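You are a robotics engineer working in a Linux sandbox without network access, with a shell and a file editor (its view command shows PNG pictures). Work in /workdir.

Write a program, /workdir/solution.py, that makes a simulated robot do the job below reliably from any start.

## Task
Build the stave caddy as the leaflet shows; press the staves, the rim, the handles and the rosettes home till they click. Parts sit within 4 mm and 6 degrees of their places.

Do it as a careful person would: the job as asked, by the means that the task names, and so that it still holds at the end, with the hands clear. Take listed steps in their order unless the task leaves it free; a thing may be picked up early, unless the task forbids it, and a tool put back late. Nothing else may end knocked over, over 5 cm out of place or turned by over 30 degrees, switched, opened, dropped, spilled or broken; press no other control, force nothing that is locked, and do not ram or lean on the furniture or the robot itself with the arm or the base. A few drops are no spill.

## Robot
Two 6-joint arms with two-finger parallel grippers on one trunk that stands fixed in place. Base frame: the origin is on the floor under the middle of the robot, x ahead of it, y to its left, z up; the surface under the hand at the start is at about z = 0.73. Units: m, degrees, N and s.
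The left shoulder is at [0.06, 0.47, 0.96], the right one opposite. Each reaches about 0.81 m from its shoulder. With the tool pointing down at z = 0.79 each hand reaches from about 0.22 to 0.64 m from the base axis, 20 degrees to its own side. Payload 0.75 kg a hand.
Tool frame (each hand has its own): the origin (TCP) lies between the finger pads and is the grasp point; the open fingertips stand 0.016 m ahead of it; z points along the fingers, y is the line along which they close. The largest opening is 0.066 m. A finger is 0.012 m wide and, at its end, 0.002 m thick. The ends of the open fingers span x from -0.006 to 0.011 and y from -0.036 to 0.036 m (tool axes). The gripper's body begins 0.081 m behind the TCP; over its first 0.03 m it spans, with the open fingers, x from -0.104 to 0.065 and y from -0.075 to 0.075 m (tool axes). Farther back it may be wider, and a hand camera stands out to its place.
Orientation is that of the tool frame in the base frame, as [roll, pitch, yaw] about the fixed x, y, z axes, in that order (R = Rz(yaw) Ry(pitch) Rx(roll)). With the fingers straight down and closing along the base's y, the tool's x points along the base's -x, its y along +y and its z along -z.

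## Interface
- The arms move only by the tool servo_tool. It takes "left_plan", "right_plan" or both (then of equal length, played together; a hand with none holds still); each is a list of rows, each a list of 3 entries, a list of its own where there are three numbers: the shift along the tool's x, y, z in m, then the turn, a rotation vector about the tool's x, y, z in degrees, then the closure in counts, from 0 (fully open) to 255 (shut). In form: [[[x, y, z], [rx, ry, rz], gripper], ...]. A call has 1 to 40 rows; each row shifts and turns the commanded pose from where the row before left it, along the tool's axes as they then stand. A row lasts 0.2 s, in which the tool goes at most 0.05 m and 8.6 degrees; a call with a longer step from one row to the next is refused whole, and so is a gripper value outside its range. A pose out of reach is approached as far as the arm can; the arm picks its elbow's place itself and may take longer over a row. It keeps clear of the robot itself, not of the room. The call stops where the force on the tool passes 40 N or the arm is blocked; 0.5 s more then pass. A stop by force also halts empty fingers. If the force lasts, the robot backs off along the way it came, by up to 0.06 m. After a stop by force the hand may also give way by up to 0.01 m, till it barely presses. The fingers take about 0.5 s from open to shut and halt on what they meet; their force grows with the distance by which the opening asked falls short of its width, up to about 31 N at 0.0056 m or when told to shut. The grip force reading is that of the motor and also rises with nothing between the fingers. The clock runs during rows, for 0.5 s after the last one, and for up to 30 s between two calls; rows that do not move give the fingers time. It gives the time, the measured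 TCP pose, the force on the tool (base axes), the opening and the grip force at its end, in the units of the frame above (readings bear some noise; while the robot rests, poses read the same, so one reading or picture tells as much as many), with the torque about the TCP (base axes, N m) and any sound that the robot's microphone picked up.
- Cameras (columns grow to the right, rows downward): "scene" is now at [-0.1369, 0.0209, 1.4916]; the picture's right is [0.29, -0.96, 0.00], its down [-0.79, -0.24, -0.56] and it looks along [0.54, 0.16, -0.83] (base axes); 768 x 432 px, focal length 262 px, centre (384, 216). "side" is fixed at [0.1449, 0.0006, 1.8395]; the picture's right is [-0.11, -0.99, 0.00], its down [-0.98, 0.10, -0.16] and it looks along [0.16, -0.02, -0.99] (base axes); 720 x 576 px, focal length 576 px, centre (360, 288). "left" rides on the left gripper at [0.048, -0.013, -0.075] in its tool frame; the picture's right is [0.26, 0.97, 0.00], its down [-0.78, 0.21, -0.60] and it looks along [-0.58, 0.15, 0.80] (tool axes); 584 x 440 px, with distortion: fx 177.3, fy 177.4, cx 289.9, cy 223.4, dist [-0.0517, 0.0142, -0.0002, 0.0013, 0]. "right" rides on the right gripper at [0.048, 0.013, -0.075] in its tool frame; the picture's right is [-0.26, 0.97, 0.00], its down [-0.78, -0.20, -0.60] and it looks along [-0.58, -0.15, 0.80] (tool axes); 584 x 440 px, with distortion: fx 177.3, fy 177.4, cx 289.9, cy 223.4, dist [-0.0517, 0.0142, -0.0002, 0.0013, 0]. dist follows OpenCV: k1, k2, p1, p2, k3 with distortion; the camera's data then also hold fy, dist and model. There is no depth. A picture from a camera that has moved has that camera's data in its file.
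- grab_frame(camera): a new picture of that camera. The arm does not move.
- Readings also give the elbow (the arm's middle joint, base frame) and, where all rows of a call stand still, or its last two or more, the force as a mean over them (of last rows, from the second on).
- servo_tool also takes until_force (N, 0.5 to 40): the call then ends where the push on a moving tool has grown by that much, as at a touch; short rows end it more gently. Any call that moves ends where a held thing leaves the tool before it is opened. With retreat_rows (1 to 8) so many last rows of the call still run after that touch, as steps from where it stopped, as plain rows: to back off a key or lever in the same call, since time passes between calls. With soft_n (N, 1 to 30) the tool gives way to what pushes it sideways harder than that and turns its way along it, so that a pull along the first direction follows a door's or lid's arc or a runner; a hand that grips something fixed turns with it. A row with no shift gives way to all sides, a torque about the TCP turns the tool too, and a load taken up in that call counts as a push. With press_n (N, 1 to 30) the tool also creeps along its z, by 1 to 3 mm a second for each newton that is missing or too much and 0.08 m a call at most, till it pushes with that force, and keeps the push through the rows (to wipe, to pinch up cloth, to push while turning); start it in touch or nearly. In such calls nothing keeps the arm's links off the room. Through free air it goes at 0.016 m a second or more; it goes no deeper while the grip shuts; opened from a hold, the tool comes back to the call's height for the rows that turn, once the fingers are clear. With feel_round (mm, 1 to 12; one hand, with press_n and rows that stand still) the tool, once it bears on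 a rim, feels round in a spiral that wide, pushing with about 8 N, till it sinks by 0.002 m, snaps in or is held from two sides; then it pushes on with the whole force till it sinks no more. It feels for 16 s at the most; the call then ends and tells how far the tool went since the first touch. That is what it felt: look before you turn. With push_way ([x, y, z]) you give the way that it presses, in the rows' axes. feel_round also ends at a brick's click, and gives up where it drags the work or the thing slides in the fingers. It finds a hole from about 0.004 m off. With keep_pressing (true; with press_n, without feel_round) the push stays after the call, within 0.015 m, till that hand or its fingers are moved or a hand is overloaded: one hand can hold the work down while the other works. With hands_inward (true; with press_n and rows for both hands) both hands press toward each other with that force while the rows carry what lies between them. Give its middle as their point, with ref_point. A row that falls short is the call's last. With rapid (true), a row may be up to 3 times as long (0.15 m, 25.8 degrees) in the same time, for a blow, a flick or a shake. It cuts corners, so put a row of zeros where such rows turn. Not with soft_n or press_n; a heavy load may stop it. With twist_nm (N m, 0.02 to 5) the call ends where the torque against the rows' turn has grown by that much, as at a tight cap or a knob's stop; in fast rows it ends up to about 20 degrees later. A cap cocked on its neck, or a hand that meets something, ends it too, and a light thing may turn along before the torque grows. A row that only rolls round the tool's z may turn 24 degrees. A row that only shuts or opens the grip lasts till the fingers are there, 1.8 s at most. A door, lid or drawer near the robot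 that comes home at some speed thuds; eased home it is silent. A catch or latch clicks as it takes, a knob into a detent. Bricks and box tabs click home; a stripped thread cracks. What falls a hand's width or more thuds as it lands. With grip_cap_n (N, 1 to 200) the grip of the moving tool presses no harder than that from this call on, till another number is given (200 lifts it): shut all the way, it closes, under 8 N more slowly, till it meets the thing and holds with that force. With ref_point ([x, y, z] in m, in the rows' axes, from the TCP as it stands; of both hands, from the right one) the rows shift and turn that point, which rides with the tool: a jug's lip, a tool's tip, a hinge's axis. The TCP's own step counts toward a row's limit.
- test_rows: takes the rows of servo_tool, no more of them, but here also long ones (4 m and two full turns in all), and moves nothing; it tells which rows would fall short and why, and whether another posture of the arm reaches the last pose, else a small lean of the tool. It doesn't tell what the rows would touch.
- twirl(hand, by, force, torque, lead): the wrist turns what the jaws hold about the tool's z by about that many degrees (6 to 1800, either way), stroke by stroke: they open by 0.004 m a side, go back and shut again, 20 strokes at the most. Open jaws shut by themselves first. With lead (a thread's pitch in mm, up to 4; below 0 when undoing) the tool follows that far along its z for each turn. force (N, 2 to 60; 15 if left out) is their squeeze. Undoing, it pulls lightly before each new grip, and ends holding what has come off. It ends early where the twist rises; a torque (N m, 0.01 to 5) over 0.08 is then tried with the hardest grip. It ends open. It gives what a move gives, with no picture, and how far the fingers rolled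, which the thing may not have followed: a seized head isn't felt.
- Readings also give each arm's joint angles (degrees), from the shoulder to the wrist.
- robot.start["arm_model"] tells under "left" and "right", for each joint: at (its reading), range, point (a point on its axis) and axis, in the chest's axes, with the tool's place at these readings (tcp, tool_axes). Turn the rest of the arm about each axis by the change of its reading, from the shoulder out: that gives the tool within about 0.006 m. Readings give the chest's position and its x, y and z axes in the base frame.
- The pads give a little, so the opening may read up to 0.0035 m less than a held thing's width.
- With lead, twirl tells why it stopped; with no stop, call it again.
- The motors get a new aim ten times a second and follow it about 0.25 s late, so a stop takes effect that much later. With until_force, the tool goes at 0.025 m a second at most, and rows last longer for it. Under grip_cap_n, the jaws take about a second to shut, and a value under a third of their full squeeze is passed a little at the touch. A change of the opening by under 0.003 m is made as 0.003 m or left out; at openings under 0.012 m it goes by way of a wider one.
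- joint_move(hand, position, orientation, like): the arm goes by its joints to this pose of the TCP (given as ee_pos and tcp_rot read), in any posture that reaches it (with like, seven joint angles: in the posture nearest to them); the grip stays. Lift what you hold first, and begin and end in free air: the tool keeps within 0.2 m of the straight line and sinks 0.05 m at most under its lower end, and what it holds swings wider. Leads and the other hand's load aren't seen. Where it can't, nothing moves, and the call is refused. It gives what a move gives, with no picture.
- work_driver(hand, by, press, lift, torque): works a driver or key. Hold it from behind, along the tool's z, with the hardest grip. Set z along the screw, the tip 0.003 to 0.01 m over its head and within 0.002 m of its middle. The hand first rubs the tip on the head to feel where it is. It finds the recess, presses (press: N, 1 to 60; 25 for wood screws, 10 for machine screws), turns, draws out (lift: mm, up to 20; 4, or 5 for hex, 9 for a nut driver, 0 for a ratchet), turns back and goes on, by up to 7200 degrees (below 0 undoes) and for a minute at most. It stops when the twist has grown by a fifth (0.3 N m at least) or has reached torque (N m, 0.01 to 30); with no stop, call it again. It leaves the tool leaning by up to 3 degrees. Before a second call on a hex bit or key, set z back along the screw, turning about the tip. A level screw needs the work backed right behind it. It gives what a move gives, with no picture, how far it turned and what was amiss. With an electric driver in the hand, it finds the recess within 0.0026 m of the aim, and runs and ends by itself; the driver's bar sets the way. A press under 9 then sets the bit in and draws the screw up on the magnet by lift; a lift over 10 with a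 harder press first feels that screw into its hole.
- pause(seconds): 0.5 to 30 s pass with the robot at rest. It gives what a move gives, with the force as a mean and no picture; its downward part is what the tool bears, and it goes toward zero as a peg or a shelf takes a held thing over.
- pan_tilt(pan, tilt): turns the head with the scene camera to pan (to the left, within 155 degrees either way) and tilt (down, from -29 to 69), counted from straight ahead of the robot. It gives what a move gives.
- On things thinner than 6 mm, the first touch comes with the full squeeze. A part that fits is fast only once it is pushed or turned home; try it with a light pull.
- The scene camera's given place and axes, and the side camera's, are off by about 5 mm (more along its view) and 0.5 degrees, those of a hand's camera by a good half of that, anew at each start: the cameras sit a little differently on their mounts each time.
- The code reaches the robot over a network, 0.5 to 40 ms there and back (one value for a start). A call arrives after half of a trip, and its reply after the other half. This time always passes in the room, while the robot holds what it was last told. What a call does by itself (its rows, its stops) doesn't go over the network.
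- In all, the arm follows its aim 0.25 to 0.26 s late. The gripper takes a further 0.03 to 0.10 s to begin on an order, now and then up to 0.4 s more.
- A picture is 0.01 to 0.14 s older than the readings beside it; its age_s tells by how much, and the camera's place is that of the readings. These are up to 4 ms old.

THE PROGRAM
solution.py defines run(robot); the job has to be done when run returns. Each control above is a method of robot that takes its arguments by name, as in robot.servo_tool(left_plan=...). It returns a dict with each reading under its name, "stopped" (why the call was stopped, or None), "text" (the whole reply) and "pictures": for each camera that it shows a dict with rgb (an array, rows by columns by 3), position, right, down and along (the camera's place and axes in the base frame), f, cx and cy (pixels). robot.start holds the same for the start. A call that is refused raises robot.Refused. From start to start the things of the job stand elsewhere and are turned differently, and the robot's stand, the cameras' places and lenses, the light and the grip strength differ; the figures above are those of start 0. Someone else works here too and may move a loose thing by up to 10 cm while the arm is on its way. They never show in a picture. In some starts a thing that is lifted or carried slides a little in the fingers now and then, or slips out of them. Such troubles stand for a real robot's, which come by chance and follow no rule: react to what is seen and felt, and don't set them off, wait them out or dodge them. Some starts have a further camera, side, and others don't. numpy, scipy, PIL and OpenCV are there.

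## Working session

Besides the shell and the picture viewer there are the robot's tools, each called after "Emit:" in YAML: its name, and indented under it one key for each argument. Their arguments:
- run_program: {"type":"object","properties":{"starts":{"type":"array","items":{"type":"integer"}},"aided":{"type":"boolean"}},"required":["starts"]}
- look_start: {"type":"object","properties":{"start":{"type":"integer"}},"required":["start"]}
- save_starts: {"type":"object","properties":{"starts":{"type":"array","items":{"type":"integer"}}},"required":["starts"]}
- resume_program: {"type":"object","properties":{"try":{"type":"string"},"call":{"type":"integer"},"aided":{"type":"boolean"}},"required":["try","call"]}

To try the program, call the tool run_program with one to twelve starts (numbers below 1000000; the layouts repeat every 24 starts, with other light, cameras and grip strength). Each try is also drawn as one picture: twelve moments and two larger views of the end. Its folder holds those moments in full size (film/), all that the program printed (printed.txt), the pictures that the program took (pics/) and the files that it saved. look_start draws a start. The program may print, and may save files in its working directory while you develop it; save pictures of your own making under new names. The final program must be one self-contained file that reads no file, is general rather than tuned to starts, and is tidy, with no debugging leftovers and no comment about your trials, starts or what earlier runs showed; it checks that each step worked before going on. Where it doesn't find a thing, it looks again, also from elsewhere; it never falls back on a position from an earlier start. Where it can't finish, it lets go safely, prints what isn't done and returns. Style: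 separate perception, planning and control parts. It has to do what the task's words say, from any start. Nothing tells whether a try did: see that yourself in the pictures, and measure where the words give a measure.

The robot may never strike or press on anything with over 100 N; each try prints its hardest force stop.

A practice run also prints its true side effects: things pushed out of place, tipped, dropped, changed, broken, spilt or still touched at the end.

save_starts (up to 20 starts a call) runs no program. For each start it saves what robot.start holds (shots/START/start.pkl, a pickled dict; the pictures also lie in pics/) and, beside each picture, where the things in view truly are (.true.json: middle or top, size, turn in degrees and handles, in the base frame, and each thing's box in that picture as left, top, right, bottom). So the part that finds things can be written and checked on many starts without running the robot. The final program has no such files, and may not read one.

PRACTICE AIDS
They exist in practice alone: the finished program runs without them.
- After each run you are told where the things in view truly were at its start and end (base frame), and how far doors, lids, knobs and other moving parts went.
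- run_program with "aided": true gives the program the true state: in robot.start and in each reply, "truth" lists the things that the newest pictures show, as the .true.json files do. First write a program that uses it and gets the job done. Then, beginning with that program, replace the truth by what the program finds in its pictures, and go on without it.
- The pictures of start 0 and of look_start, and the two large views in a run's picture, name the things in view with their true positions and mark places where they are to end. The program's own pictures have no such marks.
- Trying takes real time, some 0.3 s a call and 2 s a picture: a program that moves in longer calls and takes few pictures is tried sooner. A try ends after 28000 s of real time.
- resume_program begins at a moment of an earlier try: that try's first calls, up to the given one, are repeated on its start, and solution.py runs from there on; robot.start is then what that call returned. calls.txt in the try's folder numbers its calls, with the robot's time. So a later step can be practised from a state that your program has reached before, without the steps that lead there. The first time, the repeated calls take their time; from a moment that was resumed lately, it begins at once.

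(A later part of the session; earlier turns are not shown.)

```bash
cd /workdir/dev; cat src/70_job.py src/42_staves.py src/44_bands.py
```

```text
# ======================================================================================
# The job: what is known of the table, and finding things on it
# ======================================================================================

# Distance, turn, lean and side lean of the views in which an arm learns its offsets.
LEARNING_VIEWS = [(0.22, 0, 0, 0), (0.21, -45, 10, 0), (0.21, 0, 10, -22), (0.21, 45, 10, 0), (0.21, 0, 10, 22),
                  (0.24, 0, 35, 0), (0.28, 20, 0, 0)]
PLATE_HEIGHTS = {"base": BASE_TOP, "rim": TRAY + RIM_THICKNESS}
MIDDLE_SPOTS = [(x, y) for y in (0.0, 0.12, -0.12) for x in (0.44, 0.32, 0.55)]
LEFT_SPOTS = [(0.43, 0.28), (0.33, 0.22), (0.53, 0.2), (0.56, 0.38), (0.33, 0.4), (0.25, 0.28), (0.45, 0.48), (0.62, 0.28)]
RIGHT_SPOTS = [(0.33, -0.22), (0.25, -0.25), (0.43, -0.25), (0.33, -0.4), (0.45, -0.42), (0.23, -0.42), (0.33, -0.1),
               (0.55, -0.3), (0.55, -0.48), (0.33, -0.58)]


class Scout:
    """Looks for the parts with the hands' cameras and remembers where they are."""

    def __init__(self, robot):
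        self.left, self.right = Arm(robot, "left"), Arm(robot, "right")
        self.records, self.outlines, self.table_views = [], {}, []
        self.places, self.rosettes = {}, []
        self.looks, self.layers, self.rimmed, self.handles = 0, 0, False, []
        self.floor, self.on_rim = SAFE_HEIGHT, []
        self.standing = np.zeros(len(STAVE_HOLES), bool)
        self.racked = np.ones(len(RACK_PLACES), bool)

    def home(self, arm):
        return pose((0.33, -0.36 * arm.chain.side, 1.0), hand_down(20 * arm.chain.side))

    def park(self, arm):
        if gap(arm.target, self.home(arm))[0] > 0.02:
            arm.travel(self.home(arm), 0.94)

    def look_at(self, arm, target, *how):
        """Pictures the target; None if the arm cannot get such a view."""
        floor = self.crossing(arm)
        tool = viewpoint(arm.chain, np.asarray(target, float), *how, floor=floor)
        if tool is None:
            return None
        arm.travel(tool, floor)
        return arm.past_load(arm.look())

    def crossing(self, arm):
        """The height at which a hand, with what it holds, clears all that is on the table."""
        return max(self.floor, self.floor - FINGERTIP - 5 * MM + arm.overhang())

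    def sweep(self, arm, spots):
        """Overviews of these spots of the table, one after the other."""
        for (x, y), turn in zip(spots, itertools.cycle((0, -30, 25))):
            view = self.look_at(arm, (x, y, TRAY), 0.3, turn)
            if view is not None:
                yield view, (x, y)

    def near(self, arm, place, spots):
        """Views of a place: two close ones, then overviews about it and of other spots."""
        for _ in range(2):
            self.looks += 1
            turn = (0, 30, -30)[self.looks % 3]
            view = self.look_at(arm, place - (0, 0.12 * arm.chain.side * arm.holds, 0), 0.22, turn)
            if view is not None:
                yield view, place[:2]
        around = [place[:2] + shift for shift in ((0, 0), (0.08, 0), (0, 0.1), (0, -0.1))]
        yield from self.sweep(arm, around + spots)

    def learn(self, arm, name, spots, views):
        """Finds a plate and pictures it from several sides, for the arm's calibration."""
        z, taken = PLATE_HEIGHTS[name], []
        for view, _ in self.sweep(arm, spots):
            taken.append(view)
            sighting = sight_plates(view, z).get(name)
            if sighting:
                break
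        else:
            raise Trouble("the %s is not to be seen" % name)
        self.records.append((arm.chain, name, z, sighting))
        for how in views:
            view = self.look_at(arm, sighting.plate[:3, 3], *how)
            if view is not None:
                taken.append(view)
                found = sight_plates(view, z).get(name)
                if found:
                    sighting = found
                    self.records.append((arm.chain, name, z, found))
        if arm.chain not in self.outlines:
            arm.chain.mount_error, self.outlines[arm.chain] = sight_fingers(arm.chain, taken)
        plates = calibrate(self.records, self.outlines)
        for (_, kind, height, _), plate in zip(self.records, plates):
            self.places[kind] = levelled(plate, height)
        self.table_views += [(arm.chain, view) for view in taken]
        for chain, view in self.table_views:
            view.camera = chain.true_pose(view.joints) @ chain.mount()

    def get_ready(self):
        """Calibrates both arms on the base and the rim, and finds the stave rack."""
        for arm in (self.left, self.right):
            arm.jump(self.home(arm))
        self.learn(self.left, "base", MIDDLE_SPOTS, LEARNING_VIEWS)
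        self.park(self.left)
        self.learn(self.right, "base", [self.places["base"][:2, 3]] + MIDDLE_SPOTS, LEARNING_VIEWS)
        self.learn(self.right, "rim", RIGHT_SPOTS, LEARNING_VIEWS[:4])
        self.seek_rack()
        for _, view in self.table_views[-4:]:
            self.note_rosettes(view)

    def seek_rack(self):
        """Finds the stave rack, starting behind the rim."""
        for spot in [self.places["rim"][:2, 3] + (0.2, -0.07), (0.5, -0.3), (0.6, -0.3), (0.5, -0.4), (0.5, -0.2)]:
            views = [self.look_at(self.right, (*spot, 0.78), 0.24, turn, 15) for turn in (-25, 25)]
            views = [view for view in views if view is not None]
            if views:
                rack, scores = find_rack(views, spot)
                note("rack", rack[:2, 3], scores)
                if np.median(scores) > 0.15:
                    self.places["rack"] = rack
                    self.note_rosettes(views[0])
                    return
        raise Trouble("the staves are not to be seen")

    def note_rosettes(self, view, middle=None):
        """Notes the rosettes that a view shows about a point or the right tray, and returns them."""
        view = view.behind([apply(self.places["base"], CADDY_BODY)] * self.rimmed)
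        seen = find_rosettes(view, apply(self.places["rack"], TRAY_MIDDLE) if middle is None else middle, 0.26, TRAY)
        self.rosettes = seen + [old for old in self.rosettes if all(gap(old, new)[0] > 0.02 for new in seen)]
        return seen

    def layer_height(self, more=0):
        return BASE_TOP + (self.layers + more) * BAND_HEIGHT

    def rim_seat(self, above=0.0):
        return levelled(self.places["base"], STAVE_TOP + above)

    def caddy_guesses(self, view):
        """Poses at which the view may show the base, beginning with the known one."""
        known = self.places["base"]
        yield known
        if self.rimmed:
            yield from rim_guesses(view, known[:2, 3], 0.22, STAVE_TOP)
        yield from find_pads(view, known[:2, 3], 0.2, BASE_TOP)
        if self.layers:
            yield from band_guesses(view, known[:2, 3], 0.25, self.layer_height(-1))
        sighting = sight_plates(view, BASE_TOP, least=7).get("base")
        if sighting:
            yield sighting.plate

    def spot_caddy(self, view):
        """Notes the base's pose if the view shows it; returns whether it does."""
        known, fits = self.places["base"], []
        for guess in self.caddy_guesses(view):
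            guess = turned_like(levelled(guess, BASE_TOP), known)
            if self.rimmed:
                rim = levelled(guess, STAVE_TOP)
                hidden = view.behind([apply(rim, body) for body in self.on_rim])
                fits.append((*fit_rim(hidden, rim, (5, 5, 1.5, 0.3, 0.3, 3)), None))
            else:
                fits.append(fit_caddy(view, guess, self.standing, self.layers))
            if fits[-1][1] > 0.72:
                break
        place, backing, each = max(fits, key=lambda fit: fit[1])
        note("caddy", (place - known)[:3, 3] / MM, wrap(yaw_of(place) - yaw_of(known)), [f[1] for f in fits], each)
        if backing > 0.53:
            self.places["base"], self.marks = levelled(place, BASE_TOP), each
        return backing > 0.53

    def seek_caddy(self, arm):
        """Finds the base where it was, or else near by; returns the view that shows it."""
        middle = self.places["base"][:3, 3] + 0.06 * self.rimmed * UP
        for view, _ in self.near(arm, middle, MIDDLE_SPOTS):
            if self.spot_caddy(view):
                return view
        raise Trouble("the base is not to be seen")

    def seek_pad(self):
        """Finds the pad in two views that agree, and notes the rosettes that they show."""
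        arm = self.right
        start = self.places["pad"] if "pad" in self.places else self.places["rack"] @ flat_pose(-0.2, -0.09, 0, 0)
        for view, spot in self.near(arm, start[:3, 3], RIGHT_SPOTS + MIDDLE_SPOTS):
            for pad in find_pads(view, spot, 0.25, TRAY, ANY_LEVEL):
                second = self.look_at(arm, pad[:3, 3], 0.19, -25)
                for again in find_pads(second, pad[:2, 3], 0.1, pad[2, 3], ANY_LEVEL) if second else []:
                    if np.linalg.norm((again - pad)[:2, 3]) < 0.012:
                        self.places["pad"] = fit_pad([view, second], again, ANY_LEVEL)[0]
                        self.note_rosettes(view)
                        return self.places["pad"]
        raise Trouble("the pad is not to be seen")

    def past_staves(self, view):
        """The view without what the standing staves hide."""
        return view.behind([apply(self.places["base"], STAVE_CORE + hole - HOLE_DEPTH * UP) for hole in STAVE_HOLES[self.standing]])

    def sight_laid_pad(self, arm):
        """The pose of the pad on or near the base; None if it is not there."""
        arm.closure = 0
        view, base = self.past_staves(self.seek_caddy(arm)), self.places["base"]
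        fits = [fit_pad([view], guess, (5, 5, 5)) for guess in [base] + pad_guesses(view, base[:2, 3], 0.15, BASE_TOP)]
        pad, backing = max(fits, key=lambda fit: fit[1])
        note("pad on base", apply(inverse(base), pad[:3, 3]) / MM, wrap(yaw_of(pad) - yaw_of(base), 180), [f[1] for f in fits])
        return turned_like(pad, base) if backing > 0.55 else None

    def seek_band(self, colour):
        """Finds a band in two views that agree, and notes the other bands that they show."""
        arm = self.left
        start = self.places[colour][:3, 3] if colour in self.places else np.array([*LEFT_SPOTS[0], TRAY])
        for view, spot in self.near(arm, start, LEFT_SPOTS + MIDDLE_SPOTS):
            band = self.note_bands(view, spot).get(colour)
            second = None if band is None else self.look_at(arm, band[:3, 3], 0.22, -25)
            again = second and self.note_bands(second, band[:2, 3]).get(colour)
            if again is not None and gap(turned_like(again, band), band)[0] < 0.012:
                self.places[colour] = fit_band([view, second], again)[0]
                return self.places[colour]
        raise Trouble("the %s band is not to be seen" % colour)

    def note_bands(self, view, middle):
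        """Notes the loose bands that a view shows, and returns them by colour."""
        found = {colour: place for colour, place in find_bands(view, middle, 0.28, TRAY).items()
                 if gap(place, self.places["base"])[0] > 0.08}
        self.places.update(found)
        return found

    def seek_rim(self):
        for view, _ in self.near(self.right, self.places["rim"][:3, 3], RIGHT_SPOTS + MIDDLE_SPOTS):
            sighting = sight_plates(view, PLATE_HEIGHTS["rim"]).get("rim")
            if sighting:
                self.places["rim"] = levelled(sighting.plate, sighting.plate[2, 3])
                return self.places["rim"]
        raise Trouble("the rim is not to be seen")

    def seek_handle(self):
        """Finds a handle in its rack."""
        slots = [self.places["rack"] @ slot for slot in HANDLE_SLOTS]
        for view, _ in self.near(self.right, (self.places["rack"] @ HANDLE_RACK)[:3, 3], []):
            self.note_rosettes(view)
            for slot in slots:
                note("handle?", handle_shows(view, slot))
                if handle_shows(view, slot) > 0.5:
                    return slot
        raise Trouble("no handle is to be seen")

    def seek_rosette(self):
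        """Finds a loose rosette in two views that agree."""
        arm = self.right
        start = self.rosettes[0][:3, 3] if self.rosettes else apply(self.places["rack"], TRAY_MIDDLE)
        for view, spot in self.near(arm, start, RIGHT_SPOTS + MIDDLE_SPOTS):
            for rosette in self.note_rosettes(view, spot):
                second = self.look_at(arm, rosette[:3, 3], 0.2, -30, 15)
                for again in find_rosettes(second, rosette[:2, 3], 0.04, TRAY) if second else []:
                    place, likeness = max((fit_rosette([view, second], shifted(again, lower * UP), 6) for lower in (0, TABLE - TRAY)),
                                          key=lambda fit: fit[1])
                    note("rosette", place[:3, 3] / MM, tilt_of(place), yaw_of(place), likeness)
                    if likeness > 0.36 and place[2, 3] < TRAY + 0.025:
                        self.rosettes = [other for other in self.rosettes if gap(other, place)[0] > 0.025]
                        return place
        raise Trouble("no rosette is to be seen")

    def band_blocks(self):
        """The bands that wait for their turn."""
        return [Block(self.places[colour], np.add(BAND_HALF, BAND_WALL / 2), TRAY + BAND_HEIGHT, BAND_CORNER, BAND_WALL)
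                for colour in BANDS[self.layers + 1:] if colour in self.places]

    def tray_blocks(self, without=None):
        """What stands on the right tray, but for the stave in one slot."""
        rack = self.places["rack"]
        blocks = [Block(rack, (0.035, 0.112), TRAY + RACK_HEIGHT), Block(rack @ ROSETTE_RACK, (0.012, 0.045), TRAY + 0.014),
                  Block(rack @ HANDLE_RACK, (0.047, 0.039), TRAY + (0.013 if len(self.handles) == 2 else 0.055))]
        blocks += [post(apply(rack, RACK_PLACES[slot]), STAVE_RADIUS, TRAY + STAVE_LENGTH)
                   for slot in np.flatnonzero(self.racked) if slot != without]
        return blocks + [post(rosette[:3, 3], ROSETTE_RADIUS, rosette[2, 3] + HEART_TOP) for rosette in self.rosettes]

    def spare_spots(self):
        """Spots of the right tray that are free once the pad and the rim have left it."""
        return apply(self.places["rack"], [(-0.21, y, 0) for y in (-0.08, -0.02, 0.04)])

    def caddy_blocks(self):
        """The caddy with its rim, and its handles."""
        rim = self.rim_seat()
        return [Block(rim, (0.072, 0.056), STAVE_TOP - 0.008)] + [Block(rim @ seat, (0.04, 0.005), STAVE_TOP + HANDLE_TOP)
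                                                                  for seat in self.handles]

    def stave_blocks(self):
        return [post(hole, STAVE_RADIUS, STAVE_TOP) for hole in apply(self.places["base"], STAVE_HOLES[self.standing])]


# ======================================================================================
# Perception: the parts
# ======================================================================================

RACKED = (TRAY + RACK_HEIGHT + 4 * MM, TRAY + STAVE_LENGTH - STAVE_TAPER)


def find_rack(views, middle):
    """The pose of the stave rack, by its two rows of staves, and how clearly each stave shows."""
    chart = Chart(middle, 0.24, 0.0, 1.6 * MM)
    layer = np.concatenate([standing_score(views, rows, *RACKED) for rows in np.array_split(chart.points, 6)])
    layer = cv2.dilate(layer.astype(np.float32), np.ones((3, 3)))

    def paint(x, y):
        return (np.hypot(x[..., None] - RACK_PLACES[:, 0], y[..., None] - RACK_PLACES[:, 1]) < 1.6 * MM).any(-1)

    def score(trials):
        return standing_score(views, laid_out(trials, RACK_PLACES), *RACKED).mean(1)

    guesses = chart.matches(layer, paint, 0.11, np.arange(-45, 45.1, 1.5), 4, 0.006)
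    best = max((climb(score, guess[:3], (MM, MM, 0.6), 4) for guess in guesses), key=lambda fit: fit[1])[0]
    rack = flat_pose(*best[:2], TRAY, best[2])
    return rack, standing_score(views, apply(rack, RACK_PLACES), *RACKED)


def stave_outline(eye, feet, tops, bare, with_foot=False):
    """Points and tangents of staves as seen from the eye: the sides, from the share bare of their
    length up, then the top face and, if wanted, the near half of the foot."""
    feet, tops = np.asarray(feet)[..., None, :], np.asarray(tops)[..., None, :]
    axis = unit(tops - feet)
    side = unit(np.cross(axis, tops - eye))
    front = np.cross(axis, side)
    centres = feet + np.linspace(bare, 0.95, 6)[:, None] * (tops - feet)
    points = [centres + STAVE_RADIUS * side, centres - STAVE_RADIUS * side]
    tangents = [np.broadcast_to(axis, centres.shape)] * 2
    arcs = [(tops, STAVE_END_RADIUS, np.arange(0, 360, 36))]
    if with_foot:
        arcs.append((feet + STAVE_TAPER * axis, STAVE_RADIUS, np.linspace(-50, 50, 8)))
    for centre, radius, angles in arcs:
        cos, sin = np.cos(np.radians(angles))[:, None], np.sin(np.radians(angles))[:, None]
        points.append(centre + radius * (cos * front + sin * side))
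        tangents.append(cos * side - sin * front)
    return np.concatenate(points, -2), np.concatenate(tangents, -2)


def fit_stave(views, ends, grid, spread, bare, with_foot=False):
    """The foot and the top of a stave whose ends(parameters) are nearly known, and the fit's support."""
    def outline(parameters, eye):
        return stave_outline(eye, *ends(parameters), bare, with_foot)

    trials = np.array(list(itertools.product(*grid)), float)
    scores = np.mean([edge_strength(view, *outline(trials, view.eye))[0].mean(1) for view in views], 0)
    scores -= 0.01 * (soften(trials / spread, 1) ** 2).sum(1)
    parameters, marks = fit_outline(views, outline, spread, trials[scores.argmax()], reaches=(2.0, 1.5))
    return *ends(parameters), support(marks)


def sight_loose_stave(view, foot):
    """Foot, top and support of a stave that stands in the hole with this foot, and may lean."""
    def ends(shift):
        lean = shift @ np.eye(3)[:2] * MM
        return foot + 0 * lean, foot + STAVE_LENGTH * unit(lean + STAVE_LENGTH * UP)

    return fit_stave([view], ends, [np.arange(-14, 14.1, 0.75)] * 2, (8, 8), 0.2)


def sight_held_stave(views, tool, stave):
    """The pose of the stave in the fingers, which may have swung in them or slid, and its support."""
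    foot, top = apply(stave, [(0, 0, 0), STAVE_LENGTH * UP])
    across = tool[:3, 1]
    along = unit(np.cross(across, UP))

    def ends(p):
        upper = top + p[..., 2:] @ np.array([along, across]) * MM
        lower = foot + p[..., :2] @ np.array([along, across]) * MM
        return upper + STAVE_LENGTH * unit(lower - upper), upper

    views = [view.riding_with(views[-1]) for view in views]
    grid = [np.arange(-26, 26.1, 1), np.arange(-4, 4.1, 1), np.arange(-9, 9.1, 1), [0]]
    foot, top, backing = fit_stave(views, ends, grid, (6, 1.5, 2, 0.5), 0.06, with_foot=True)
    return pose(foot, turn_onto(stave[:3, 2], top - foot) @ stave[:3, :3]), backing


def ring_line(half_x, half_y, radius, step):
    """Points and tangents along a rectangle with rounded corners."""
    points, tangents = [], []
    for angle, (out, along) in zip((0, 90, 180, 270), itertools.cycle([(half_x, half_y), (half_y, half_x)])):
        straight = np.linspace(radius - along, along - radius, int(2 * along / step))
        points += [out * heading(angle) + s * heading(angle + 90) for s in straight]
        points.append((out - radius) * heading(angle) + (along - radius) * heading(angle + 90) + radius * heading(angle + 45))
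        tangents += [heading(angle + 90)] * len(straight) + [heading(angle + 135)]
    return np.array(points), np.array(tangents)


BAND_LINE = ring_line(*BAND_HALF, BAND_CORNER, 3.5 * MM)


def band_wall(places, eye):
    """Middle points and tangents of a band's wall, and the offsets to its outline as seen from the eye."""
    axes, origins = np.swapaxes(places[..., :3, :3], -1, -2), places[..., None, :3, 3]
    centres, tangents, up = (BAND_LINE[0] + BAND_HEIGHT / 2 * UP) @ axes + origins, BAND_LINE[1] @ axes, axes[..., 2:, :]
    side = unit(np.cross(tangents, centres - eye))
    return centres, tangents, 3 * MM * side + 5.2 * MM * np.sign((side * up).sum(-1, keepdims=True)) * up


def band_outline(place, eye):
    """Points and tangents of both outlines of a band's wall."""
    centres, tangents, offsets = band_wall(place, eye)
    return np.vstack([centres + offsets, centres - offsets]), np.vstack([tangents, tangents])


def band_relief(view, places):
    """How clearly the wall of a band at each of these poses stands out from both its sides (0 to 1)."""
    if "relief" not in view.cache:
        light = cv2.GaussianBlur(np.log(view.rgb + 25), (0, 0), 0.8)
        grey = light.mean(2, keepdims=True)
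        view.cache["relief"] = np.dstack([0.6 * grey + 1.5 * (light - grey), 0.5 * roughness(view)]).astype(np.float32)
    centres, tangents, offsets = band_wall(places, view.eye)
    beyond = offsets + 3 * MM * unit(np.cross(tangents, np.cross(offsets, tangents)))
    pixels = view.project(np.array([centres + beyond, centres - beyond, centres + 0.55 * offsets, centres - 0.55 * offsets]))
    looks = view.read(pixels, view.cache["relief"])
    looks = ndimage.uniform_filter1d(looks, 3, axis=-2, mode="wrap")
    contrast = np.linalg.norm(looks[:2, None] - looks[2:], axis=-1).min((0, 1))
    shown = (view.read(pixels, view.free) > 0.99).all(0)
    return (shown * contrast / (contrast + 0.15)).sum(-1) / np.maximum(shown.sum(-1), 0.5 * shown.shape[-1])


def roughness(view):
    """How busy the picture is about each pixel, from 0 to 1."""
    if "rough" not in view.cache:
        light = cv2.GaussianBlur(np.log(view.rgb + 25), (0, 0), 0.8)
        slope = np.hypot(cv2.Sobel(light, cv2.CV_32F, 1, 0), cv2.Sobel(light, cv2.CV_32F, 0, 1)).mean(2) / 8
        view.cache["rough"] = cv2.GaussianBlur(slope / (slope + 0.04), (0, 0), 1.0)
    return view.cache["rough"]


def band_guesses(view, middle, half, z):
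    """Poses of rings that are as large as a band and rougher than what is about them."""
    chart = Chart(middle, half, z + 0.6 * BAND_HEIGHT, 2 * MM)
    shown = view.shows(chart.points)
    if not shown.any():
        return []
    layer = chart.of(view, roughness(view))
    layer = shown * (layer - np.median(layer[shown]))

    def paint(x, y):
        beyond = box_distance(x, y, *BAND_HALF, BAND_CORNER)
        wall, inside, outside = np.abs(beyond) < 4 * MM, np.abs(beyond + 20 * MM) < 6 * MM, np.abs(beyond - 16 * MM) < 4 * MM
        return wall / wall.sum() - 0.7 * inside / inside.sum() - 0.3 * outside / outside.sum()

    found = chart.matches(layer, paint, 0.1, np.arange(0, 180, 4), 6, 0.06)
    return [flat_pose(x, y, z, yaw) for x, y, yaw, score in found if score > 0.16]


def fit_band(views, place):
    """The pose of a band that lies flat, from a guess, and how well its outline and relief bear it out."""
    def relief(trials):
        places = np.array([moved(place, trial) for trial in trials])
        return np.mean([band_relief(view, places) for view in views], 0)

    start, best = climb(relief, np.zeros(3), (4, 4, 2.5), 3)
    change, marks = fit_outline(views, lambda c, eye: band_outline(moved(place, start + c), eye), (2, 2, 1.5), reaches=(3, 2, 1.5))
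    return moved(place, start + change), (support(marks) + best) / 2


def band_contrast(view, places):
    """How clearly the colour changes across the outline of a band at each of these poses (0 to 1)."""
    if "hue" not in view.cache:
        light = cv2.GaussianBlur(np.log(view.rgb + 25), (0, 0), 1.0)
        view.cache["hue"] = 4 * light - 3.7 * light.mean(2, keepdims=True)
    centres, tangents, offsets = band_wall(places, view.eye)
    across = 1.5 * MM * unit(np.cross(tangents, np.cross(offsets, tangents)))
    pixels = view.project(centres + np.multiply.outer([1, -1], [offsets - across, offsets + across]))
    hues, shown = view.read(pixels, view.cache["hue"]), (view.read(pixels, view.free) > 0.99).all(1)
    changes = ndimage.uniform_filter1d((hues[:, 0] - hues[:, 1]) * shown[..., None], 5, axis=-2, mode="wrap")
    contrast = np.linalg.norm(changes, axis=-1)
    return (contrast / (contrast + 0.15) * shown).sum((0, -1)) / np.maximum(shown.sum((0, -1)), 0.6 * shown.shape[-1])


def about_wall(roll):
    """The turn about the gripped wall, in a band's frame, that raises the opposite wall."""
    pivot = np.array([0, BAND_HALF[1], BAND_HEIGHT / 2])
    return pose(pivot, spin(0, -roll)) @ pose(-pivot)


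def sight_held_band(views, tools, load):
    """The pose in the tool frame of a band that may have slid, swung or drooped in the fingers, and its contrast."""
    def slid(trial):
        return nudged(np.eye(4), (trial[0], 0, trial[1], 0, trial[2], 0)) @ load @ about_wall(-trial[3])

    def score(trials):
        loads = np.diag([1, 0.985, 1, 1]) @ np.array([slid(trial) for trial in trials])
        contrast = np.mean([band_contrast(view, tool @ loads) for view, tool in zip(views, tools)], 0)
        return contrast - 0.008 * (soften(trials / (5, 1.5, 2, 3), 1) ** 2).sum(1)

    trials = np.array(list(itertools.product(np.arange(-9.6, 9.7, 1.6), (-3, 0, 3, 6), range(-15, 16, 3), (0, 4, 8, 12))))
    best, contrast = climb(score, trials[score(trials).argmax()], (1, 2, 2, 1.5))
    note("held band", best, contrast)
    return slid(best), contrast


def colour_shares(view, place, colour):
    """For each of a band's four walls, the share of its visible top that has this colour."""
    top = apply(place, BAND_LINE[0] + (BAND_HEIGHT - 3 * MM) * UP)
    red, green, blue = view.read(view.project(top), cv2.GaussianBlur(view.rgb + 10, (0, 0), 1)).T
    brown = (red > 1.5 * blue) & (red * blue < 1.17 * green ** 2)
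    colours = np.select([brown, red + blue - 2 * green > 21, green < 120], ["brown", "pink", "black"], "cream")
    walls = view.shows(top)[:, None] & (BAND_LINE[1] @ np.array([heading(angle) for angle in (0, 90, 180, 270)]).T > 0.9)
    return (colours == colour) @ walls.astype(float) / np.maximum(walls.sum(0), 8)


def find_bands(view, middle, half, z):
    """The poses of the bands that the view seems to show at height z, by colour."""
    found = {}
    for place, backing in sorted((fit_band([view], guess) for guess in band_guesses(view, middle, half, z)), key=lambda fit: -fit[1]):
        for colour in BANDS:
            if backing > 0.47 and colour_shares(view, place, colour).mean() > 0.6:
                found.setdefault(colour, place)
    return found
```

```bash
cd /workdir/dev; cat src/82_top.py src/90_run.py src/48_caddy.py; cat devlog.py e20.py multi.py
```

```text
    # The rim

    def fit_on_rim(self):
        self.persist(self.right, self.take_rim, self.put_rim, self.rim_sits)
        self.rimmed = True

    def take_rim(self, arm):
        rim = self.seek_rim()
        easy, grip, rim, _ = best_transfer(arm.chain, rim_grips(), 0.04, (either_way(rim), self.tray_blocks(), 0.1),
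                                           (either_way(self.rim_seat()), [], 0.05))
        note("rim grip", rim[:3, 3] / MM, easy, 180 - tilt_of(grip), grip[:3, 3] / MM)
        arm.travel(shifted(rim @ grip, 0.05 * UP), self.floor, 0.05)
        seen, backing = fit_rim(arm.look(), rim, (6, 6, 3, 1, 1, 3))
        note("rim again", (seen - rim)[:3, 3] / MM, tilt_of(seen), backing)
        if backing < 0.5:
            raise Trouble("the rim is no longer where it was")
        self.close_on(arm, seen, grip, 0.04, 0.014, RIM_BODY)
        self.lift_clear(arm)

    def put_rim(self, arm):
        hand = inverse(arm.load)
        aside = pose((-0.04 * hand[:3, 0] - 2.1 * hand[:3, 3]) * [1, 1, 0])
        seat = easiest(arm.chain, [seat @ hand for seat in either_way(self.rim_seat())], arm.width) @ arm.load
        view = self.hover(arm, [shifted(seat, 0.04 * UP) @ aside])
        load, backing = fit_load(view, arm.tool, arm.load, rim_outline)
        if backing < 0.5:
            self.put_back(arm)
            raise Trouble("the rim is not to be seen in the fingers")
        arm.load = load
        self.confirm_caddy(arm, arm.past_load(view))
        tool = turned_like(self.rim_seat(RIM_THICKNESS), seat) @ inverse(load)
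        arm.move(shifted(tool, 0.025 * UP), shifted(tool, 0.005 * UP))
        self.push_home(arm, tool, load[:3, 3], 4.5 * MM, 0.036)
        arm.rise(0.035)

    def rim_sits(self, arm):
        """Whether the rim is on the staves; if it has not clicked yet, both fingertips press it home."""
        for _ in range(3):
            arm.closure = 0
            view = self.look_at(arm, self.rim_seat()[:3, 3], 0.16) or arm.look()
            guesses = [self.rim_seat(), self.rim_seat(6 * MM)] + rim_guesses(view, self.rim_seat()[:2, 3], 0.2, STAVE_TOP)
            rim, backing = max((fit_rim(view, guess, (4, 4, 4, 2, 2, 2)) for guess in guesses), key=lambda fit: fit[1])
            note("rim on", (rim - self.rim_seat())[:3, 3] / MM, tilt_of(rim), backing, self.clicked)
            if backing < 0.6 or rim[2, 3] > STAVE_TOP + 9 * MM or tilt_of(rim) > 5:
                return False
            self.places["base"] = turned_like(levelled(rim, BASE_TOP), self.places["base"])
            if self.clicked:
                return True
            plans = [(grip_at(rim[:3, 3], rim[:3, :3] @ hand_down(yaw, lean), lowest_corner(lean)), lean)
                     for yaw in (0, 180) for lean in range(-24, 41, 8)]
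            tool, lean = max(plans, key=lambda plan: ease(arm.chain, plan[0], OPEN, lift=0.03) - abs(plan[1]) / 100)
            arm.travel(shifted(tool, 8 * MM * UP), self.floor, OPEN)
            arm.settle(shifted(tool, 6 * MM * UP), lowest_corner(lean), within=MM)
            arm.move(shifted(tool, -2 * MM * UP), stride=0.003, free=False)
            if not self.clicked:
                arm.press(tool, lowest_corner(lean), 31, STAVE_TOP - 6 * MM)
            arm.rise(0.03)
        return self.clicked or rim[2, 3] < STAVE_TOP + 2 * MM

    # The handles

    def fit_on_handles(self):
        for self.seat in sorted(HANDLE_SEATS, key=lambda seat: -(self.rim_seat() @ seat)[0, 3]):
            self.persist(self.right, self.take_handle, self.put_handle, self.handle_sits)
            self.handles.append(self.seat)
            self.on_rim.append(apply(self.seat, HANDLE_BODY))
            checkpoint(self, "handle")

    def take_handle(self, arm):
        handle = self.seek_handle()
        easy, grip, handle, _ = best_transfer(arm.chain, handle_grips(), 0.03, (either_way(handle), [], 0.06),
                                              (either_way(self.rim_seat() @ self.seat), [], 0.06))
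        note("handle grip", easy, 180 - tilt_of(grip))
        arm.travel(shifted(handle @ grip, 0.055 * UP), self.floor, 0.03)
        self.close_on(arm, handle, grip, 0.03, 0.045, [HANDLE_BODY])
        arm.rise(0.025)

    def put_handle(self, arm):
        self.floor = TOP_HEIGHT
        view = self.hover(arm, either_way(self.rim_seat(0.06) @ self.seat))
        self.confirm_caddy(arm, arm.past_load(view))
        hovering = arm.tool @ arm.load
        arm.move(turned_like(self.rim_seat(0.06) @ self.seat, hovering) @ inverse(arm.load))
        arm.move(turned_like(self.rim_seat(0.018) @ self.seat, hovering) @ inverse(arm.load))
        close = arm.look()
        self.spot_caddy(arm.past_load(close))
        arm.load = sight_held_handle([view, close], arm.tool, arm.load)
        tool = turned_like(self.rim_seat(HANDLE_PEG) @ self.seat, hovering) @ inverse(arm.load)
        self.push_home(arm, tool, arm.load[:3, 3], 4 * MM, 0.026)
        arm.rise(0.055)

    def handle_sits(self, arm):
        """Whether a handle stands in its holes; one that has not clicked yet is pressed home."""
        for _ in range(3):
            arm.closure = 0
            view = self.seek_caddy(arm)
            seat = self.rim_seat() @ self.seat
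            shares = [handle_shows(view, shifted(seat, above * UP)) for above in (0, 5 * MM)]
            note("handle on", shares, self.clicked)
            if self.clicked or max(shares) < 0.4:
                return self.clicked
            top = apply(seat, (HANDLE_TOP + 4 * MM) * UP)
            bore = self.tap_home(arm, top, top, self.caddy_blocks(), 9 * MM)
        return self.clicked or bore

    # The rosettes

    def fit_on_rosettes(self):
        for self.hole in ROSETTE_HOLES:
            self.persist(self.right, self.take_rosette, self.put_rosette, self.rosette_sits)
            self.on_rim.append(ROSETTE_BODY + self.hole - ROSETTE_PIN * UP)
            checkpoint(self, "rosette")

    def rosette_place(self, above):
        """The pose of a rosette whose pin ends so far above the mouth of its hole."""
        return self.rim_seat(above) @ pose(self.hole)

    def take_rosette(self, arm):
        """Takes a rosette; one that has tipped over where it is hard to get at is laid down elsewhere instead."""
        rosette = self.seek_rosette()
        blocks = self.tray_blocks() + self.caddy_blocks() + [Block(pose(), (1, 1), min(rosette[2, 3], TRAY))]
        self.rosettes.insert(0, rosette)
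        plan = best_transfer(arm.chain, rosette_grips(), 0.042, (level_ways(rosette), blocks, 0.06),
                             (any_way(self.rosette_place(-ROSETTE_PIN)), self.caddy_blocks(), 0.06))
        note("rosette grip", plan[0], 180 - tilt_of(plan[1]), 180 - tilt_of(plan[2] @ plan[1]))
        if plan[0] < 0 and tilt_of(rosette) > 10:
            places = handy_places(arm.chain, rosette, self.spare_spots(), rosette_grips(), 0.042, blocks)
            easy, grip, _, place = best_transfer(arm.chain, tipped_grips(), 0.042, ([rosette], blocks, 0.06), (places, blocks, 0.06))
            note("rosette move", easy, 180 - tilt_of(rosette @ grip), place[:3, 3] / MM)
            if easy > plan[0] + 0.1:
                self.pick_rosette(arm, rosette, grip)
                self.set_down(arm, place @ inverse(arm.load))
                self.rosettes[0] = place
                raise Trouble("the rosette had no room for the hand")
        self.pick_rosette(arm, plan[2], plan[1])
        self.rosettes.pop(0)

    def pick_rosette(self, arm, rosette, grip):
        arm.travel(shifted(rosette @ grip, 0.035 * UP), self.floor, 0.05)
        face = apply(rosette, ROSETTE_FACE * UP)
        seen, likeness = fit_rosette([arm.look()], rosette)
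        shift = apply(seen, ROSETTE_FACE * UP) - face
        note("rosette again", shift / MM, tilt_of(seen), likeness)
        if likeness < 0.25 or np.linalg.norm(shift) > 0.012 or abs(tilt_of(seen) - tilt_of(rosette)) > 10:
            raise Trouble("the rosette is no longer where it was")
        self.close_on(arm, shifted(rosette, shift), grip, 0.042, 0.014, [ROSETTE_BODY])
        if arm.width < 0.016:
            arm.grip(0.042)
            raise Trouble("the rosette has tipped in the fingers")
        arm.rise(0.03)

    def put_rosette(self, arm):
        tools = [place @ inverse(arm.load) for place in any_way(self.rosette_place(-ROSETTE_PIN))]
        rotation = easiest(arm.chain, tools, 0.04, self.caddy_blocks())[:3, :3]

        def held_at(above):
            return grip_at(self.rosette_place(above)[:3, 3], rotation, arm.load[:3, 3])

        arm.travel(held_at(0.05), self.crossing(arm))
        self.confirm_caddy(arm, arm.past_load(arm.look()))
        arm.move(held_at(0.05), held_at(0.006))
        view = arm.look()
        self.spot_caddy(arm.past_load(view))
        load, backing = sight_held_rosette(view, arm.tool, arm.load)
        if backing < 0.45:
            self.put_back(arm)
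            raise Trouble("the rosette is not to be seen in the fingers")
        arm.load = load
        self.push_home(arm, held_at(0), arm.load[:3, 3], 3 * MM, 0.04)
        arm.rise(0.03)

    def rosette_sits(self, arm):
        """Whether a rosette is in its hole; one that has not clicked yet is pressed home."""
        for _ in range(3):
            arm.closure = 0
            view = self.seek_caddy(arm)
            seat = self.rosette_place(-ROSETTE_PIN)
            seen = find_rosettes(view, seat[:2, 3], 0.03, seat[2, 3])
            note("rosette on", [(s - seat)[:3, 3] / MM for s in seen], self.clicked)
            if self.clicked or not seen:
                return self.clicked
            top = apply(seat, (HEART_TOP + 3 * MM) * UP)
            bore = self.tap_home(arm, top, top, self.caddy_blocks(), 9 * MM)
        return self.clicked or bore

    def withdraw(self):
        """Sets down what is still held and takes both hands clear."""
        for arm, step in itertools.product((self.left, self.right), (self.back_off, self.put_back, self.park)):
            if step != self.put_back or arm.holds:
                with contextlib.suppress(Trouble, arm.robot.Refused):
                    step(arm)


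def run(robot):
    job = Job(robot)
    steps = [("finding the kit", job.get_ready), ("bringing the base within reach", job.centre_base), ("the pad", job.lay_pad),
             ("the staves", job.set_staves), ("the bands", job.slip_on_bands), ("the rim", job.fit_on_rim),
             ("the handles", job.fit_on_handles), ("the rosettes", job.fit_on_rosettes)]
    for done, (name, step) in enumerate(steps):
        try:
            step()
        except (Trouble, robot.Refused) as trouble:
            print("Stopped, as %s. Not done: %s." % (trouble, ", ".join(name for name, _ in steps[done:])))
            break
    else:
        print("The caddy is built.")
    job.withdraw()


def fit_board(view, place, holes, radius, depth, standing, bare):
    """The pose of a drilled board's top, from a guess, by its free holes and by the staves in the others,
    of which the share bare is hidden from below.

    Returns the pose, the fit's support, and the support for each hole or its stave.
    """
    def outline(change, eye):
        mouths = apply(moved(place, change), holes)
        staves = stave_outline(eye, mouths - depth * UP, mouths + (STAVE_LENGTH - depth) * UP, bare)
        rings = circles(mouths, radius, 22)
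        return [np.where(standing[:, None, None], stave, ring.reshape(stave.shape)).reshape(-1, 3)
                for stave, ring in zip(staves, rings)]

    points, tangents = outline(np.zeros(3), view.eye)
    trials = np.array(list(itertools.product(np.arange(-9, 9.1, 1.5), np.arange(-9, 9.1, 1.5), (-2, 0, 2), [0])))
    placed = laid_out(trials[:, :3] * [MM, MM, 1] + [*place[:2, 3], 0], points - place[:3, 3] * [1, 1, 0])
    starts = [np.zeros(4), trials[edge_strength(view, placed, tangents)[0].mean(1).argmax()]]
    spread = (10, 10, 10, 2 if standing.all() else 0.01)
    change, marks = max((fit_outline([view], outline, spread, start) for start in starts), key=lambda fit: support(fit[1]))
    return moved(place, change), support(marks), np.array([support(each) for each in marks.reshape(len(holes), -1)])


def fit_caddy(view, place, standing, layers):
    """fit_board for the base, with these staves standing and so many bands about them."""
    bare = max(0.3, (HOLE_DEPTH + layers * BAND_HEIGHT + 2 * MM) / STAVE_LENGTH)
    if not standing.all():
        view = view.behind([apply(place, PAD_BODY)])
    return fit_board(view, place, STAVE_HOLES, HOLE_RADIUS, HOLE_DEPTH, standing, bare)


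def fit_rack(view, place, racked):
    """fit_board for the stave rack, whose pose is that of its underside."""
    top, backing, each = fit_board(view, shifted(place, RACK_HEIGHT * UP), RACK_PLACES, RACK_HOLE_RADIUS, RACK_HEIGHT, racked, 0.3)
    return shifted(top, -RACK_HEIGHT * UP), backing, each

# ---------------- development harness (not part of the final program) ----------------
import pickle, time, os, traceback
np.set_printoptions(suppress=True, linewidth=200, precision=2)
LOG = open("log.txt", "w")
REC = dict(calls=[], views=[], notes=[])
def log(*a):
    print("[%d]" % Spy.n, *a, file=LOG); LOG.flush()
class Spy:
    n = 0
    truth = {}
    def __init__(self, robot):
        self.r = robot; self.start = robot.start; self.Refused = robot.Refused
        Spy.truth = robot.start.get("truth"); Spy.last_truth = Spy.truth
    def __getattr__(self, name):
        def call(**kw):
            r = getattr(self.r, name)(**kw); Spy.n += 1
            if r.get("truth") and name == "grab_frame": Spy.last_truth = r["truth"]
            REC["calls"].append((Spy.n, name, {k: v for k, v in kw.items() if not k.endswith("_plan")}, {k: v for k, v in r.items() if k not in ("pictures",)}))
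            extra = [l for l in r.get("text", "").split("\n") if l and not l.startswith(("left_", "right_", "time_s", "chest", "head pan", "right joints", "left joints", "stops so far")) and l.strip()]
            if name != "grab_frame" and extra: log("   >>", " | ".join(extra)[:300])
            return r
        return call
_look, _send = Arm.look, Arm.send
def look(self, *a, **k):
    v = _look(self, *a, **k); v.n = Spy.n; v.truth = Spy.last_truth
    REC["views"].append(dict(n=Spy.n, hand=self.name, joints=v.joints, width=v.width, camera=v.camera, offsets=self.chain.offsets.copy(), mount=self.chain.mount_error.copy(), truth=Spy.last_truth))
    return v
def send(self, aims, *a, **k):
    try: _send(self, aims, *a, **k)
    finally: REC["notes"].append(("send", Spy.n, self.name, np.array(aims), self.aim.copy(), self.joints.copy(), self.goal.copy(), self.trail.copy(), self.trails.copy(), None, self.force.copy(), self.width))
Arm.look, Arm.send = look, send
def save_rec(): pickle.dump(REC, open("rec.pkl", "wb"))
def things(name, truth=None): return [t for t in (truth or Spy.last_truth or []) if name in t["name"]]

def checkpoint(job, tag):
    log("checkpoint", tag)
    if tag != "ready": job = copy.copy(job); job.table_views = []; job.records = []; job.outlines = {}
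    class P(pickle.Pickler):
        def persistent_id(self, o): return "robot" if isinstance(o, Spy) else None
        def reducer_override(self, o):
            if isinstance(o, View): return (View.__new__, (View,), {k: ({} if k == "cache" else v.astype(np.uint8) if k in ("rgb", "free") else v) for k, v in o.__dict__.items()})
            return NotImplemented
    import sys, types
    m = sys.modules.setdefault(__name__, types.ModuleType(__name__)); m.__dict__.update({k: v for k, v in globals().items() if isinstance(v, type)})
    with open("ck_%d.pkl" % Spy.n, "wb") as f: P(f).dump(job)
def restore(robot, path):
    class U(pickle.Unpickler):
        def persistent_load(self, i): return robot
        def find_class(self, m, n): return globals()[n] if n in globals() and isinstance(globals()[n], type) and not m.startswith(("numpy", "scipy")) else super().find_class(m, n)
    Spy.n = int(path.split("_")[-1][:-4])
    job = U(open(path, "rb")).load()
    for _, v in getattr(job, "table_views", []): v.rgb, v.free = v.rgb.astype(np.float32), v.free.astype(np.float32)
    fresh = Job(robot)
    for o, f in ((job, fresh), (job.left, fresh.left), (job.right, fresh.right)):
        for k, v in f.__dict__.items(): o.__dict__.setdefault(k, v)
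    return job

def state(a, tag=""):
    T = a.tool; r = a.reply
    log(tag, "p", T[:3, 3] * 1000, "err", (T - a.target)[:3, 3] * 1000, "F", a.force, "w", round(a.width * 1000, 1), "side", a.side_push[:2])
def observe(arm, c, d=0.2, z=0.83):
    out = bearing(c - arm.chain.shoulder)
    for lean in range(70, 0, -3):
        T = pose(np.array([c[0], c[1], z]) - d * heading(out), hand_down(out, lean))
        if arm.chain.margin(T) > 0: break
    log("observer lean", lean)
    arm.move(shifted(T, [0, 0, 0.05]), T)
def guarded(f):
    def run(robot):
        robot = Spy(robot)
        try: f(robot)
        except SystemError: log('END')
        except Exception:
            log(traceback.format_exc()); print(traceback.format_exc()[-120:])
        finally: save_rec()
    return run
def note(*w): log(*[round(float(x), 3) if isinstance(x, (float, np.floating)) else np.array(x) if isinstance(x, list) else x for x in w])
_sits = Job.band_sits
def band_sits(self, arm):
    r = _sits(self, arm)
    on = [t for t in things("band") if np.linalg.norm(t["centre"][:2] - self.places["base"][:2, 3]) < 0.04]
    if on or Spy.truth:
        good = len(on) == self.layers + 1 and all(t["tilt"] < 4 for t in on) and max(t["centre"][2] for t in on) < self.layer_height(1)
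        log("TRUTH", r, good, [(t["centre"], t["yaw"], t["tilt"]) for t in on[-1:]] if not good else "")
        if not good and len(on) > self.layers: checkpoint(self, "hung"); raise RuntimeError("hung")
    return r
Job.band_sits = band_sits
_ck = checkpoint
def checkpoint(job, tag):
    if tag == "low": job.left.look()
    else: _ck(job, tag)
_back = Job.back_off
def back_off(self, arm):
    _back(self, arm); checkpoint(self, "trouble")
Job.back_off = back_off
_lay = Job.lay_pad
def lay_pad(self): checkpoint(self, "centred"); _lay(self); checkpoint(self, "pad")
Job.lay_pad = lay_pad
_rim = Job.fit_on_rim
def fit_on_rim(self): _rim(self); checkpoint(self, "rim")
Job.fit_on_rim = fit_on_rim
TRIES = 7
run = guarded(run)

def pick_case(robot):
    best = None
    for run_, n, what in CASES:
        path = '/workdir/runs/%s/ck_%d.pkl' % (run_, n)
        job = restore(robot, path)
        r = max((job.left.reply, job.right.reply), key=lambda r: r["time_s"])
        d = sum(np.linalg.norm(np.subtract(r[k], robot.start[k])) for k in ("left_ee_pos", "right_ee_pos")) * 1000 + abs(r["time_s"] - robot.start["time_s"]) / 20
        if best is None or d < best[0]: best = (d, path, what)
    log("case", *best)
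    return restore(robot, best[1]), best[2]
@guarded
def run(robot):
    job, what = pick_case(robot)
    exec(what, globals(), dict(job=job, robot=robot))
```

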